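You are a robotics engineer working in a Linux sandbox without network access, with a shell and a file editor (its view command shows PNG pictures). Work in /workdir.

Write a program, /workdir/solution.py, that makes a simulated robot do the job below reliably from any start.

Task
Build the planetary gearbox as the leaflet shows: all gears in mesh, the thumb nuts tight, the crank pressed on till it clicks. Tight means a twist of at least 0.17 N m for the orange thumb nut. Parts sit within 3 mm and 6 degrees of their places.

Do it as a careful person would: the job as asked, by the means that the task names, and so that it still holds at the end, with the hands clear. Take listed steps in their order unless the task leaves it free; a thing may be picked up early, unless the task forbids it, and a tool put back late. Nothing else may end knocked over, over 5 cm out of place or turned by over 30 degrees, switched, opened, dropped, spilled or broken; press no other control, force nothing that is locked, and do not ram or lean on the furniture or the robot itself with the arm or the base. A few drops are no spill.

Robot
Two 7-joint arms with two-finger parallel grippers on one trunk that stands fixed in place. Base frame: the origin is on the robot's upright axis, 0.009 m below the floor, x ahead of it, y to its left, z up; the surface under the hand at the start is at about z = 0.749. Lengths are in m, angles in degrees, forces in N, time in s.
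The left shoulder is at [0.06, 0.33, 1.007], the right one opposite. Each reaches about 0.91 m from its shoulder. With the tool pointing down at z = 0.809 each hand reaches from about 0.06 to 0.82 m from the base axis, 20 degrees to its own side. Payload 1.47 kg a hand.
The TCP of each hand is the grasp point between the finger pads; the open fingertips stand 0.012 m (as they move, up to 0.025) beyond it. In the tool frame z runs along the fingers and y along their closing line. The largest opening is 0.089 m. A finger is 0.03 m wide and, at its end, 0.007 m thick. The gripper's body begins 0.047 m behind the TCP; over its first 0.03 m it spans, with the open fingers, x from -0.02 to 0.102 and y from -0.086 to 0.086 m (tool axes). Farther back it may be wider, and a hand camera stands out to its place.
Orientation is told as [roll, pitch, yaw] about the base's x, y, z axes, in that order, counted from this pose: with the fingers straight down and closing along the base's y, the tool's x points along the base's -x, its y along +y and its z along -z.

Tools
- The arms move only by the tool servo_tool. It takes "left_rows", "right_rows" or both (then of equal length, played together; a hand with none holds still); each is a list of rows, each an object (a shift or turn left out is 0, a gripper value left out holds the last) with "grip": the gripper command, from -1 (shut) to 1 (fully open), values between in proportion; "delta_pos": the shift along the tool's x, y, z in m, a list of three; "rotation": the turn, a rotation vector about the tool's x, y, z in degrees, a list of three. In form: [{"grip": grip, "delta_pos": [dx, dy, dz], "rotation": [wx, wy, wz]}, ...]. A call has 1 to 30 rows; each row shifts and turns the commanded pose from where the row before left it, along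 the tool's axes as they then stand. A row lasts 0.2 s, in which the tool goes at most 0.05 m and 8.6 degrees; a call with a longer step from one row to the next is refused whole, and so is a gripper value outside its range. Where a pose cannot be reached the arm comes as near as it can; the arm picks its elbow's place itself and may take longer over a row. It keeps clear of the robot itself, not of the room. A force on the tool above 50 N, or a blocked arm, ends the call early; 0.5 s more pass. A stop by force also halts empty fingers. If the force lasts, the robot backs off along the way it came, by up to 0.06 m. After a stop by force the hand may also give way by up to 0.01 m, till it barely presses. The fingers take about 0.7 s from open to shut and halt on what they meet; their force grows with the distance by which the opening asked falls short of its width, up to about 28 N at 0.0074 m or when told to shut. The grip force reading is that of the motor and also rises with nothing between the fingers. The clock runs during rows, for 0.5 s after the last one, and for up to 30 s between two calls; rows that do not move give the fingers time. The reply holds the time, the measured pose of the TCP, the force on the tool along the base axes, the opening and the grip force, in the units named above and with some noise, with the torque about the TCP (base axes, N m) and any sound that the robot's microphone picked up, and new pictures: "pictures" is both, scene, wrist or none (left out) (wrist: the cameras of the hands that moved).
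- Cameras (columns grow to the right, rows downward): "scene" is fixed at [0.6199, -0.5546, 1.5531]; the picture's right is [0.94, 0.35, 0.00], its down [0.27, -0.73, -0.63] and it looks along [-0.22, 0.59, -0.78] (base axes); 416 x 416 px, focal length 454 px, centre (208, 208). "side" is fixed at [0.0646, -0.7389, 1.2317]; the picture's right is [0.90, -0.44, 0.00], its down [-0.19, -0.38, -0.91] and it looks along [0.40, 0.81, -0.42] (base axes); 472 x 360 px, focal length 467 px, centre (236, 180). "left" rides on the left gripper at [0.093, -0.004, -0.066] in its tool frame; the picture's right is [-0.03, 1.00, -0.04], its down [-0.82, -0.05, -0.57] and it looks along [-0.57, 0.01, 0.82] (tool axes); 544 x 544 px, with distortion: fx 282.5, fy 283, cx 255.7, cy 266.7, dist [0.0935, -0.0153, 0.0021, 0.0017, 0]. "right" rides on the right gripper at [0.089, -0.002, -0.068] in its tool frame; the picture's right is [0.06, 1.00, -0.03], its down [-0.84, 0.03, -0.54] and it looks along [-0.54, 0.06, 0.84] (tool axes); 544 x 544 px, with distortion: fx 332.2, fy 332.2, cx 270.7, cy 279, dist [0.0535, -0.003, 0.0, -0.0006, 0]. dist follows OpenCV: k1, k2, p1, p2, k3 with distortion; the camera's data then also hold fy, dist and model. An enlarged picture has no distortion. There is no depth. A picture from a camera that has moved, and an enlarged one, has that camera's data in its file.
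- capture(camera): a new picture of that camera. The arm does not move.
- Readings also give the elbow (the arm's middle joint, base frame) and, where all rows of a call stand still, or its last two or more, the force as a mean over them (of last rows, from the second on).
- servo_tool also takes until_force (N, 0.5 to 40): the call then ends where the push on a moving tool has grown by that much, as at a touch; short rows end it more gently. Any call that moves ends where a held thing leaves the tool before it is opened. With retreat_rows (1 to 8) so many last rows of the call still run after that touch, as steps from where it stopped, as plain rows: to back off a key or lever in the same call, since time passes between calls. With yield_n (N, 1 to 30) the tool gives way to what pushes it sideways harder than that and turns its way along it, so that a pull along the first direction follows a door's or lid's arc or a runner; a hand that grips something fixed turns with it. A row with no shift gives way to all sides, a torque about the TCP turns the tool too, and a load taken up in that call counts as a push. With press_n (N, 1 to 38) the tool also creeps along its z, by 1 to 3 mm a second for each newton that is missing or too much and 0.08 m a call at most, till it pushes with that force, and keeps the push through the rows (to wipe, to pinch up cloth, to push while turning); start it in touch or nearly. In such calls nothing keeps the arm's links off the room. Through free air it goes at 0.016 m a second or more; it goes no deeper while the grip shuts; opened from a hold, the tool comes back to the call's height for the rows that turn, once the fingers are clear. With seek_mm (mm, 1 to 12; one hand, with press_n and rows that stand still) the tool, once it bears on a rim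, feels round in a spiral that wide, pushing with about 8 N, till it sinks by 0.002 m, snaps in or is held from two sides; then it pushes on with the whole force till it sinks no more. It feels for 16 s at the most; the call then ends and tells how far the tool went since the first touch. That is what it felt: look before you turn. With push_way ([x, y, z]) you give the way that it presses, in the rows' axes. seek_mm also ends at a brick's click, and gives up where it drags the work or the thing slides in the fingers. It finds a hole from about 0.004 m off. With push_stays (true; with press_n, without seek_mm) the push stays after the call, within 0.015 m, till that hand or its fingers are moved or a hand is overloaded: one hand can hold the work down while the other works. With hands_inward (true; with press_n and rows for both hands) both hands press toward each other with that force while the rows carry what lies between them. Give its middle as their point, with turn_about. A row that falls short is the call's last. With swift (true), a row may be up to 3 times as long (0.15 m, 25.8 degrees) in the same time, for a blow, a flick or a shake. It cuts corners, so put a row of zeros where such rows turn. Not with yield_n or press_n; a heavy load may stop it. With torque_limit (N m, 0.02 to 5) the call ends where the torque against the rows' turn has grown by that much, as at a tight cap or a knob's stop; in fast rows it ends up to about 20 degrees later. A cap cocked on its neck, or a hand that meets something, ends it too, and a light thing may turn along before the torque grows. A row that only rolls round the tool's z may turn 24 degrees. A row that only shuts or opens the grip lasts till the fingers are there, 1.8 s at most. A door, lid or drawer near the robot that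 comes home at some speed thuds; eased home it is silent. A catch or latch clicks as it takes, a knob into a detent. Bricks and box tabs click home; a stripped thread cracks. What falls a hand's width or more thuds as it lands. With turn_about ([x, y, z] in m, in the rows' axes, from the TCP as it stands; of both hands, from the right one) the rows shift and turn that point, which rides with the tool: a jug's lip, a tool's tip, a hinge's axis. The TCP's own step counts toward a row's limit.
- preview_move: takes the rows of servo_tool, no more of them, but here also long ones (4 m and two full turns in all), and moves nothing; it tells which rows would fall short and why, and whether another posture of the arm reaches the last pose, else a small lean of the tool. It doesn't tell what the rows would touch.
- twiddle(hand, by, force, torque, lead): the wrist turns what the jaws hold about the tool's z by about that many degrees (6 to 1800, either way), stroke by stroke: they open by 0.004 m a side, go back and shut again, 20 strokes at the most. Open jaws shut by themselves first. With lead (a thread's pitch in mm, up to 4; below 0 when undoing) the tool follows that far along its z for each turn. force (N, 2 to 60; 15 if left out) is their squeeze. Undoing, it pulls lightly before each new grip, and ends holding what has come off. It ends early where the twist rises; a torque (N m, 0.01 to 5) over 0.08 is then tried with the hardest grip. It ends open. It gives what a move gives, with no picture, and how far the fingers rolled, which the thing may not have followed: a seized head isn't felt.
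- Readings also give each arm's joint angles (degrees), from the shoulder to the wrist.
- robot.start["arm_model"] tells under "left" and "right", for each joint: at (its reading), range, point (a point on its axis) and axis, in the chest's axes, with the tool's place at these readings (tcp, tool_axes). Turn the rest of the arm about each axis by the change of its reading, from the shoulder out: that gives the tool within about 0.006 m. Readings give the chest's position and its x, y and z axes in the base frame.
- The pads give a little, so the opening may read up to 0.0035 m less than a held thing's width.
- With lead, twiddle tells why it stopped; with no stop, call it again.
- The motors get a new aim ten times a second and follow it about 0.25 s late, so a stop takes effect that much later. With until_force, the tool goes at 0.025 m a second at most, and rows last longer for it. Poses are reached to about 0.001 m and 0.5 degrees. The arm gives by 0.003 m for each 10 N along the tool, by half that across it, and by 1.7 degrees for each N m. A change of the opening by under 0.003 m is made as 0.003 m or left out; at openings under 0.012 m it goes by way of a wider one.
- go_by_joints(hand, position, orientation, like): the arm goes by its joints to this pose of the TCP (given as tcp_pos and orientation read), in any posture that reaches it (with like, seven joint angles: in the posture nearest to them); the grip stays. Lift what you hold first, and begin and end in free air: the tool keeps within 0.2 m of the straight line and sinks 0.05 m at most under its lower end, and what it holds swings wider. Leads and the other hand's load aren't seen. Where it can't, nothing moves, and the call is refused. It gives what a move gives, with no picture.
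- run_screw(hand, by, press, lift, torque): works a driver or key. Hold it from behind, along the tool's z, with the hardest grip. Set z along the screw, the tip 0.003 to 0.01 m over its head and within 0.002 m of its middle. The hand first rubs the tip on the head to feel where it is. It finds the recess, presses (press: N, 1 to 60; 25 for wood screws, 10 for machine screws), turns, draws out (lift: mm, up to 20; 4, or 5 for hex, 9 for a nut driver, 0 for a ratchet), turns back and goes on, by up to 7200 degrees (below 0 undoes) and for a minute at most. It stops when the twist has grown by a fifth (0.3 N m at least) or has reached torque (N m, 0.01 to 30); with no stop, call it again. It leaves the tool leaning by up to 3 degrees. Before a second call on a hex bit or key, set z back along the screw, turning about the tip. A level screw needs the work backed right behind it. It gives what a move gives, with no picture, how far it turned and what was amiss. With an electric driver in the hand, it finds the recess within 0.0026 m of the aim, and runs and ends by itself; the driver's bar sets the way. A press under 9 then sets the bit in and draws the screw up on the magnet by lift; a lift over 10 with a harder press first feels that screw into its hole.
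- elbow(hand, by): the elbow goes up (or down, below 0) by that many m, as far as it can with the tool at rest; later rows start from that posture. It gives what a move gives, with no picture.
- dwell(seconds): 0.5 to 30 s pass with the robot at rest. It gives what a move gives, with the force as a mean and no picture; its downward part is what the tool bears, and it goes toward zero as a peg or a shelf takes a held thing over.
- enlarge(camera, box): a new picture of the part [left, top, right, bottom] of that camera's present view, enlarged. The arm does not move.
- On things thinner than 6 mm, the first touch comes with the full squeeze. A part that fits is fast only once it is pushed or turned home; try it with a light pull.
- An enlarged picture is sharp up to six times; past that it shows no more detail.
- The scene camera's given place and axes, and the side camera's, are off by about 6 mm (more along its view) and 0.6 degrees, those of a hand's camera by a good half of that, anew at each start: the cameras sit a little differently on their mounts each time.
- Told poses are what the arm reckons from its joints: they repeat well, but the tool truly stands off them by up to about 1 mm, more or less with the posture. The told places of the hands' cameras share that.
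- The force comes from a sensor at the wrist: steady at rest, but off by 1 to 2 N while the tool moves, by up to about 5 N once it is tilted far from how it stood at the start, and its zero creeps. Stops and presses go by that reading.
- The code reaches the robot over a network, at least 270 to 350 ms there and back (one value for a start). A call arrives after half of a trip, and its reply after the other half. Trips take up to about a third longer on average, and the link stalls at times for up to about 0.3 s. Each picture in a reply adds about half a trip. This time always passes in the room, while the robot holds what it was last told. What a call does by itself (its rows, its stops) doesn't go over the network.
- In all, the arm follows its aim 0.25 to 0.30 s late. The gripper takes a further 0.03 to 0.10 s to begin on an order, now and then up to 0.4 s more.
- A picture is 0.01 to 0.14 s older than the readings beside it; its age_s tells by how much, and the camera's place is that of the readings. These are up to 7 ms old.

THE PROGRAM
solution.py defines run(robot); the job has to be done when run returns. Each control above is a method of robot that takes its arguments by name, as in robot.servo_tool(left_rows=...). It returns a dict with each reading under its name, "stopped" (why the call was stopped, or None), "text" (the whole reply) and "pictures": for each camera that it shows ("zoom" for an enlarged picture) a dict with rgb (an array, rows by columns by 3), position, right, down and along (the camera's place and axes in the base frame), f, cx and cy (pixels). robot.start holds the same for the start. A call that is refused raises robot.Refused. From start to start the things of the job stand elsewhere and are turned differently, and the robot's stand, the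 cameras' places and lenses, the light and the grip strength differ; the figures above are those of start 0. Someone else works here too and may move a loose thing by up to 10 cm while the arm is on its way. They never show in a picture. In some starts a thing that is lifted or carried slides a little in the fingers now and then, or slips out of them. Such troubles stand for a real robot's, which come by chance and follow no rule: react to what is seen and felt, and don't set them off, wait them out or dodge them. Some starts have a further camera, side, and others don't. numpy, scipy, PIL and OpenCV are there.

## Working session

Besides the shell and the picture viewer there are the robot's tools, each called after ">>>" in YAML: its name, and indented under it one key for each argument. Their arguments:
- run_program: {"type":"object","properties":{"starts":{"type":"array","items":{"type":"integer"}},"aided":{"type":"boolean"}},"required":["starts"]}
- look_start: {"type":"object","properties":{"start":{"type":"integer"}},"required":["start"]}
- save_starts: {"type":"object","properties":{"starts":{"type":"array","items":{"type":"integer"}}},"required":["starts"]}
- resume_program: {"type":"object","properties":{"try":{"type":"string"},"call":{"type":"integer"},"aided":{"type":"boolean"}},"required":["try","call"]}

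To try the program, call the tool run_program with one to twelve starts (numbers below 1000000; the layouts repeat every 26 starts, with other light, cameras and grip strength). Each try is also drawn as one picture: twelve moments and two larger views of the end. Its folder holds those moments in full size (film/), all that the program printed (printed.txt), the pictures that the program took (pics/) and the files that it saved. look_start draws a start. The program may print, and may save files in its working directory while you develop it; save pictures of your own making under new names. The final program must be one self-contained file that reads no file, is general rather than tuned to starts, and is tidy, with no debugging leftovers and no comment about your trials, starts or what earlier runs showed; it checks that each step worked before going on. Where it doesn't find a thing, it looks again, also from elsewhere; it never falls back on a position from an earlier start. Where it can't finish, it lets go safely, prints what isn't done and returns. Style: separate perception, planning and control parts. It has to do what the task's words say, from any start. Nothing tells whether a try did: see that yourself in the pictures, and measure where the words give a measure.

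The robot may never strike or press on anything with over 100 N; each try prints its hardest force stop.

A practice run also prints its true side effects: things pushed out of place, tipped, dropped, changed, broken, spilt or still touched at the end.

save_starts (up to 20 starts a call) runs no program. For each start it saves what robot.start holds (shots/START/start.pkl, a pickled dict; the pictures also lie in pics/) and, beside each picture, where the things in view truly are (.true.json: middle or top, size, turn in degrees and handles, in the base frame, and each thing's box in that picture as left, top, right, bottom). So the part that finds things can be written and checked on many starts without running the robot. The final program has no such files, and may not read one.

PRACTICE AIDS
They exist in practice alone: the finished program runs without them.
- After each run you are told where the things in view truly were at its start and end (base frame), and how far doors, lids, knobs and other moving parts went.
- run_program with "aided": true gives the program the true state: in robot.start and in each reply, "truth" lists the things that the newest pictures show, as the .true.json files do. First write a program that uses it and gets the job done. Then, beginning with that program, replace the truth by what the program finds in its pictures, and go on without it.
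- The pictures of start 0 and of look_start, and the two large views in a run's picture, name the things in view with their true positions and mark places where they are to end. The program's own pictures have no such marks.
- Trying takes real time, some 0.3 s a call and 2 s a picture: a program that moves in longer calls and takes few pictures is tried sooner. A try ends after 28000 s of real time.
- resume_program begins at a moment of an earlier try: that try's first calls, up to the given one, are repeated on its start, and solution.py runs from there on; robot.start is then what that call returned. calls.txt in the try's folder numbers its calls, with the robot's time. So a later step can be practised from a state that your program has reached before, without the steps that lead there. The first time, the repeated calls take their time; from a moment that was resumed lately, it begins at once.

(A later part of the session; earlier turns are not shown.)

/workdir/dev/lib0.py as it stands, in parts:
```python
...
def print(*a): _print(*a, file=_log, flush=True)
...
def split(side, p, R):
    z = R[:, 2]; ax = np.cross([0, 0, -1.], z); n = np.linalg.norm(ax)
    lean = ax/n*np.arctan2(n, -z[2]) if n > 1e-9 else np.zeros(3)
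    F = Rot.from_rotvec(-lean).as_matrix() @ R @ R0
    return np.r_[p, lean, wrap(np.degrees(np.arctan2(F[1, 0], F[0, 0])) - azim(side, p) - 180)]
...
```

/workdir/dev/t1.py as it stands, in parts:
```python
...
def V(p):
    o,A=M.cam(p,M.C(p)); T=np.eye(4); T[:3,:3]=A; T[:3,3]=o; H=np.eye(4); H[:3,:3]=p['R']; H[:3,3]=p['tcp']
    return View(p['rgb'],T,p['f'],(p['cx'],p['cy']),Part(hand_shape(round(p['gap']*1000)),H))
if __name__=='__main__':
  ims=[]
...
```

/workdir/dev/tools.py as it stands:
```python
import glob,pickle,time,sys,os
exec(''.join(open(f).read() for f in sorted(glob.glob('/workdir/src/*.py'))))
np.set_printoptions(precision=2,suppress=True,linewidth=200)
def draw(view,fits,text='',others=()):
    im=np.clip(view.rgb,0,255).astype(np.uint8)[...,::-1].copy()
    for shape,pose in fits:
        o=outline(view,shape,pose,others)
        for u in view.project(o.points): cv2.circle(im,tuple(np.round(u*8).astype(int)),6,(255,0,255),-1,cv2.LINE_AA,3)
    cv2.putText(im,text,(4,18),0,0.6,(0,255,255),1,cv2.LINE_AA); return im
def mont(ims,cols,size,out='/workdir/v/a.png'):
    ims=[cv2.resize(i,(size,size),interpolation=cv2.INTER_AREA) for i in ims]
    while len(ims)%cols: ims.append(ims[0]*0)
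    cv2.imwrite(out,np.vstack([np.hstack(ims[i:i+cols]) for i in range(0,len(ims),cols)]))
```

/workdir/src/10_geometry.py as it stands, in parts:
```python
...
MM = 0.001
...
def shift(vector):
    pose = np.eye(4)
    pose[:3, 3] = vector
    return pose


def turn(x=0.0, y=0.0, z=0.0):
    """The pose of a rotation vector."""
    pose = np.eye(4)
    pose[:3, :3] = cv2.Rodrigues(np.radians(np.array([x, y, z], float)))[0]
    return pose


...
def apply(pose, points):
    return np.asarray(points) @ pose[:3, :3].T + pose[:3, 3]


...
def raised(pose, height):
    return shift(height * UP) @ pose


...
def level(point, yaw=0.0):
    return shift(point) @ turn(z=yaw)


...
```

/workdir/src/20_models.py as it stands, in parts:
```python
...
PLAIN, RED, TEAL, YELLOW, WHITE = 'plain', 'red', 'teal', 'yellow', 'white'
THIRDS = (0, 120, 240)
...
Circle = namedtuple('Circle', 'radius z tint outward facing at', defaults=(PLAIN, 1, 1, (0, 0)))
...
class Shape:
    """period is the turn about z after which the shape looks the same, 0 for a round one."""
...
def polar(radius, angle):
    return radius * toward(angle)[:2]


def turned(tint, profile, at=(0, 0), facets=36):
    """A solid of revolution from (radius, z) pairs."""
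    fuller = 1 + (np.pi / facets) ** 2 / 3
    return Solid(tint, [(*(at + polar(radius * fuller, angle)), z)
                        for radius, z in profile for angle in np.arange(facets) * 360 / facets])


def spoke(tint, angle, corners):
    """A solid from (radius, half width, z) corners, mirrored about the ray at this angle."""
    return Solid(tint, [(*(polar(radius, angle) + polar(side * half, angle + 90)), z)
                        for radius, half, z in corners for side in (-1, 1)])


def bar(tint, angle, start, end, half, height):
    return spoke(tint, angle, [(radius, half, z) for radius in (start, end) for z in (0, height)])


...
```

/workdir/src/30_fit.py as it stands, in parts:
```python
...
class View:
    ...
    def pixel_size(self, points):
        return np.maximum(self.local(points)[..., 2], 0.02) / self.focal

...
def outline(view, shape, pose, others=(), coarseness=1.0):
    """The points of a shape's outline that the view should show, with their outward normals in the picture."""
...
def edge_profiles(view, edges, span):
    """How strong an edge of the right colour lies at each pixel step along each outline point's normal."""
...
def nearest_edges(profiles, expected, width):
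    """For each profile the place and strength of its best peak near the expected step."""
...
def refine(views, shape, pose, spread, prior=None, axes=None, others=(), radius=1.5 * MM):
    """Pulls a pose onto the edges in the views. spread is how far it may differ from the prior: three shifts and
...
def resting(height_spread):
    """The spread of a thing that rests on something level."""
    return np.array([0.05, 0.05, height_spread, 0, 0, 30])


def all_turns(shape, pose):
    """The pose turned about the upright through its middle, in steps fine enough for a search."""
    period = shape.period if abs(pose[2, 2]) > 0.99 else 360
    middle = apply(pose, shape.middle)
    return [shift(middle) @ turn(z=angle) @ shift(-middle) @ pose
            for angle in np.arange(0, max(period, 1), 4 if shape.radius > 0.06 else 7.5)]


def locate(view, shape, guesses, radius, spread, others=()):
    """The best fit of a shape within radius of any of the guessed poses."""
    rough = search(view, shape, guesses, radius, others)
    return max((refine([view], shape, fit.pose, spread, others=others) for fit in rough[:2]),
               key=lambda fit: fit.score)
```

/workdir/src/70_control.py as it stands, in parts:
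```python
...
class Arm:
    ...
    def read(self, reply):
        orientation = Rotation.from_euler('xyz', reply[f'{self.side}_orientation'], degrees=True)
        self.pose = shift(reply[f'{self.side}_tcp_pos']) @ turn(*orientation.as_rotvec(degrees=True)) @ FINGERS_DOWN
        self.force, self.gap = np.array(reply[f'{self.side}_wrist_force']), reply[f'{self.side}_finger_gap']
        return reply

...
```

View /workdir/v/a.png

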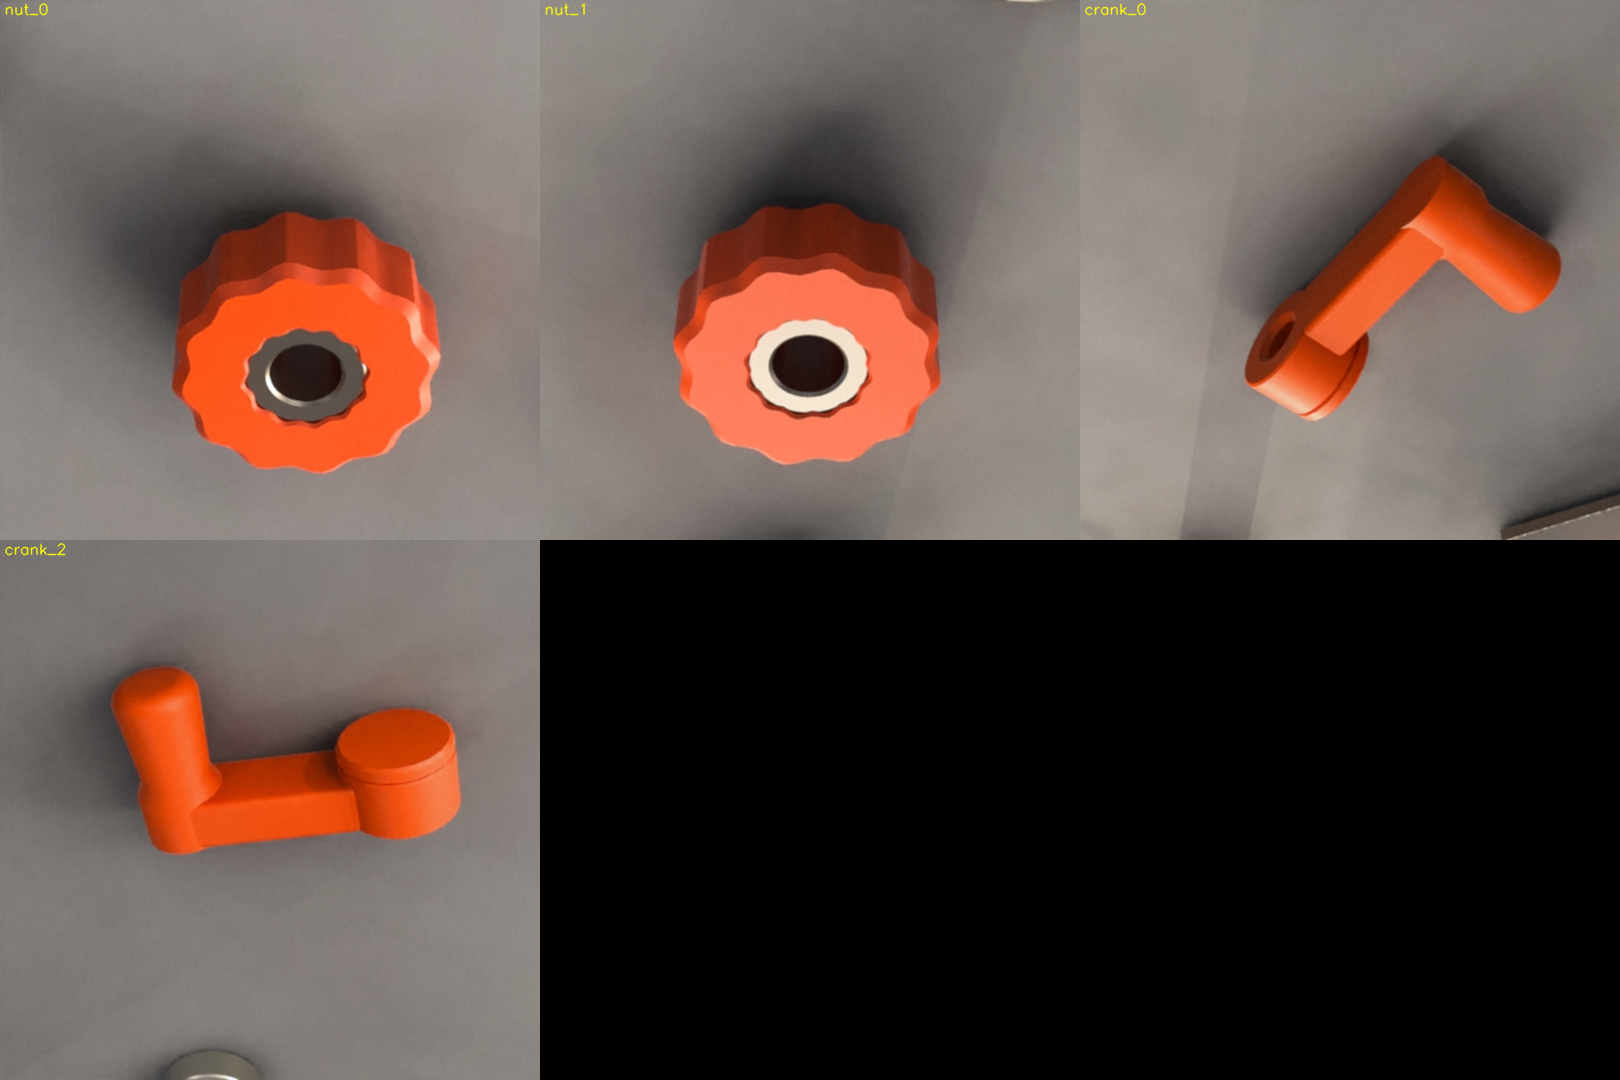

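```bash
cd /workdir && cat > dev/opt.py <<'EOF'
exec(open('/workdir/dev/t1.py').read().split("if __name__")[0])
def smooth(vs,shape,pose,sig=.3*MM,others=()):
    tot=[]
    for v in vs:
        e=outline(v,shape,pose,others,coarseness=.5); px=v.pixel_size(apply(pose,shape.middle)); s=max(sig/px,.8)
        f,st=nearest_edges(edge_profiles(v,e,int(3*s)+3),np.zeros(len(e.points)),1.5*s); tot.append(np.exp(-.5*(f/s)**2)*st**2/(st**2+.05**2))
    return np.concatenate(tot).mean()
def optimise(vs,make,x,pose,spread,steps=(.6,.3,.3,.15)):
    x=dict(x)
    def ev(x,pose):
        sh=make(**x); p=refine(vs,sh,pose,spread,radius=.8*MM).pose; return smooth(vs,sh,p),p
    best,pose=ev(x,pose); print('start',best)
    for st in steps:
        for k in x:
            for d in (st,-st):
                moved=False
                while True:
                    y=dict(x); y[k]=round(y[k]+d,2)
                    try: s,p=ev(y,pose)
                    except Exception: break
                    if s<=best+3e-4: break
                    best,pose,x,moved=s,p,y,True
                if moved: break
    print(round(best,3),x,'tilt',pose[2,:3],'z',pose[2,3]); return make(**x),pose
def nut(h=13,z0=2,r=12.5,rv=11.7,c=1,ri=5.6):
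    lobe=[(radius-inset,half,z) for radius,half in ((rv-.4,3),(r-.3,1.3),(r,.4)) for inset,z in ((c,z0),(0,z0+c),(0,h-c),(c,h))]
    return Shape('n',RED,30,[turned(RED,[(rv-c,z0),(rv,z0+c),(rv,h-c),(rv-c,h)])]+[spoke(RED,a,lobe) for a in range(0,360,30)],[Circle(ri,h,RED,-1)])
def crank(r=10,h=15,L=38,w=7,t=8.5,re=7.5,r1=6.2,r2=7.3,z2=26,H=30,hole=4.5):
    return Shape('c',RED,360,[turned(RED,[(r-.4,0),(r,.4),(r,h-1),(r-.8,h)]),bar(RED,0,0,L,w,t),turned(RED,[(re,0),(re,t),(r1,t+1.5)],(L,0)),turned(RED,[(r1,t+1.5),(r2,z2),(r2-.7,H-1.3),(r2-2.8,H)],(L,0))],[Circle(hole,0,facing=-1)])
def sun(t=17.7,b=17.7,rh=8,h=27.6,H=56,z0=0):
    flank=[(14.6,1.75),(16.3,2.1),(18,1.8),(19.5,1.1),(20.6,.4)]
    co=[(r,w,z) for r,w in flank for z in (z0+2,t-2)]+[(r,w,z) for r,w in ((14.6,.6),(20.6,.15)) for z in (z0,t)]
    return Shape('s',RED,30,[turned(RED,[(14.6,z0),(15,z0+.4),(15,b-.4),(14.6,b)]),turned(RED,[(rh,b),(rh,h-.4),(rh-.4,h)]),turned(PLAIN,[(3.8,h),(3.8,H-2),(2.6,H)],facets=24)]+[spoke(RED,a,co) for a in range(0,360,30)],[Circle(2.6,H)])
def ring(wr=2.8,wt=.9,rt=51.5,zc=21.5,w2=1,w3=.3,h=24,ro=62.92,ri=57.3,rl=9,hole=3.4,z1=1):
    lugs=[polar(71,a) for a in THIRDS]
    wall=[(r,w,z) for r,w in ((ri,5.1),(ro,5.52)) for z in (0,h)]
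    tooth=[(r,w,z) for r,w in ((ri+.1,wr),(rt,wt)) for z in (z1,zc)]+[(r,w,z) for r,w in ((ri+.1,w2),(rt,w3)) for z in (0,h)]
    return Shape('r',TEAL,120,[spoke(TEAL,a,c) for a in range(5,360,10) for c in (wall,tooth)]+[bar(TEAL,a,60,71,rl,h) for a in THIRDS]+[turned(TEAL,[(rl,0),(rl,h)],at) for at in lugs],[Circle(hole,h,TEAL,-1,at=at) for at in lugs])
if __name__=='__main__':
  import inspect; ims=[]
  for name in sys.argv[1:]:
    make,xy={'sun':(sun,(.339,-.303)),'nut':(nut,(.39,-.123)),'crank':(crank,(.565,-.10)),'ring':(ring,(.367,.318))}[name]; shape=make()
    vs=[V(M.S6[k]) for k in M.N(name)]; zt=M.ZT[M.S6[name+'_0']['side']]/1e3
    g=level([*xy,zt]); gs=all_turns(shape,g); sp=resting(1e-6)
    if name=='crank': gs=sum((all_turns(shape,raised(g,.0095)@turn(x=s)@shift(-shape.middle)) for s in (90,-90)),[]); sp=np.array([.05,.05,.002,10,10,30])
    pose=locate(vs[-1],shape,gs,.012,sp).pose; print(name,zt)
    shape,pose=optimise(vs,make,{k:p.default for k,p in inspect.signature(make).parameters.items()},pose,sp)
    ims+=[draw(v,[(shape,pose)]) for v in vs[-2:]]
  mont(ims,4,480,'/workdir/v/%s.png'%sys.argv[1])
EOF
(python3 dev/opt.py nut crank > /tmp/o1 2>&1 &  python3 dev/opt.py sun ring > /tmp/o2 2>&1; wait); cat /tmp/o1 /tmp/o2; python3 -c "
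import cv2,numpy as np
cv2.imwrite('v/a.png',np.vstack([cv2.imread('v/nut.png'),cv2.imread('v/sun.png')]))"
```

```text
nut 0.7487
start 0.7972469813133294
0.928 {'h': 13, 'z0': 3.05, 'r': 12.5, 'rv': 11.7, 'c': 1, 'ri': 5.45} tilt [-0. -0.  1.] z 0.7487000057140206
crank 0.7487
start 0.6660214574685825
0.855 {'r': 10, 'h': 14.1, 'L': 38, 'w': 5.95, 't': 9.1, 're': 7.5, 'r1': 6.05, 'r2': 7.3, 'z2': 27.05, 'H': 30, 'hole': 5.1} tilt [-0.065  0.998  0.007] z 0.7590189067004013
sun 0.7487
start 0.6828787958706019
0.772 {'t': 18.0, 'b': 17.55, 'rh': 9.5, 'h': 27.9, 'H': 56.3, 'z0': 1.8} tilt [ 0. -0.  1.] z 0.7486998990318959
ring 0.7494
start 0.7014159797816674
0.799 {'wr': 3.1, 'wt': 0.3, 'rt': 52.1, 'zc': 23.3, 'w2': 1, 'w3': 0.9, 'h': 24, 'ro': 62.92, 'ri': 57.3, 'rl': 9, 'hole': 3.4, 'z1': 2.8} tilt [-0.  0.  1.] z 0.7493998831948716
```

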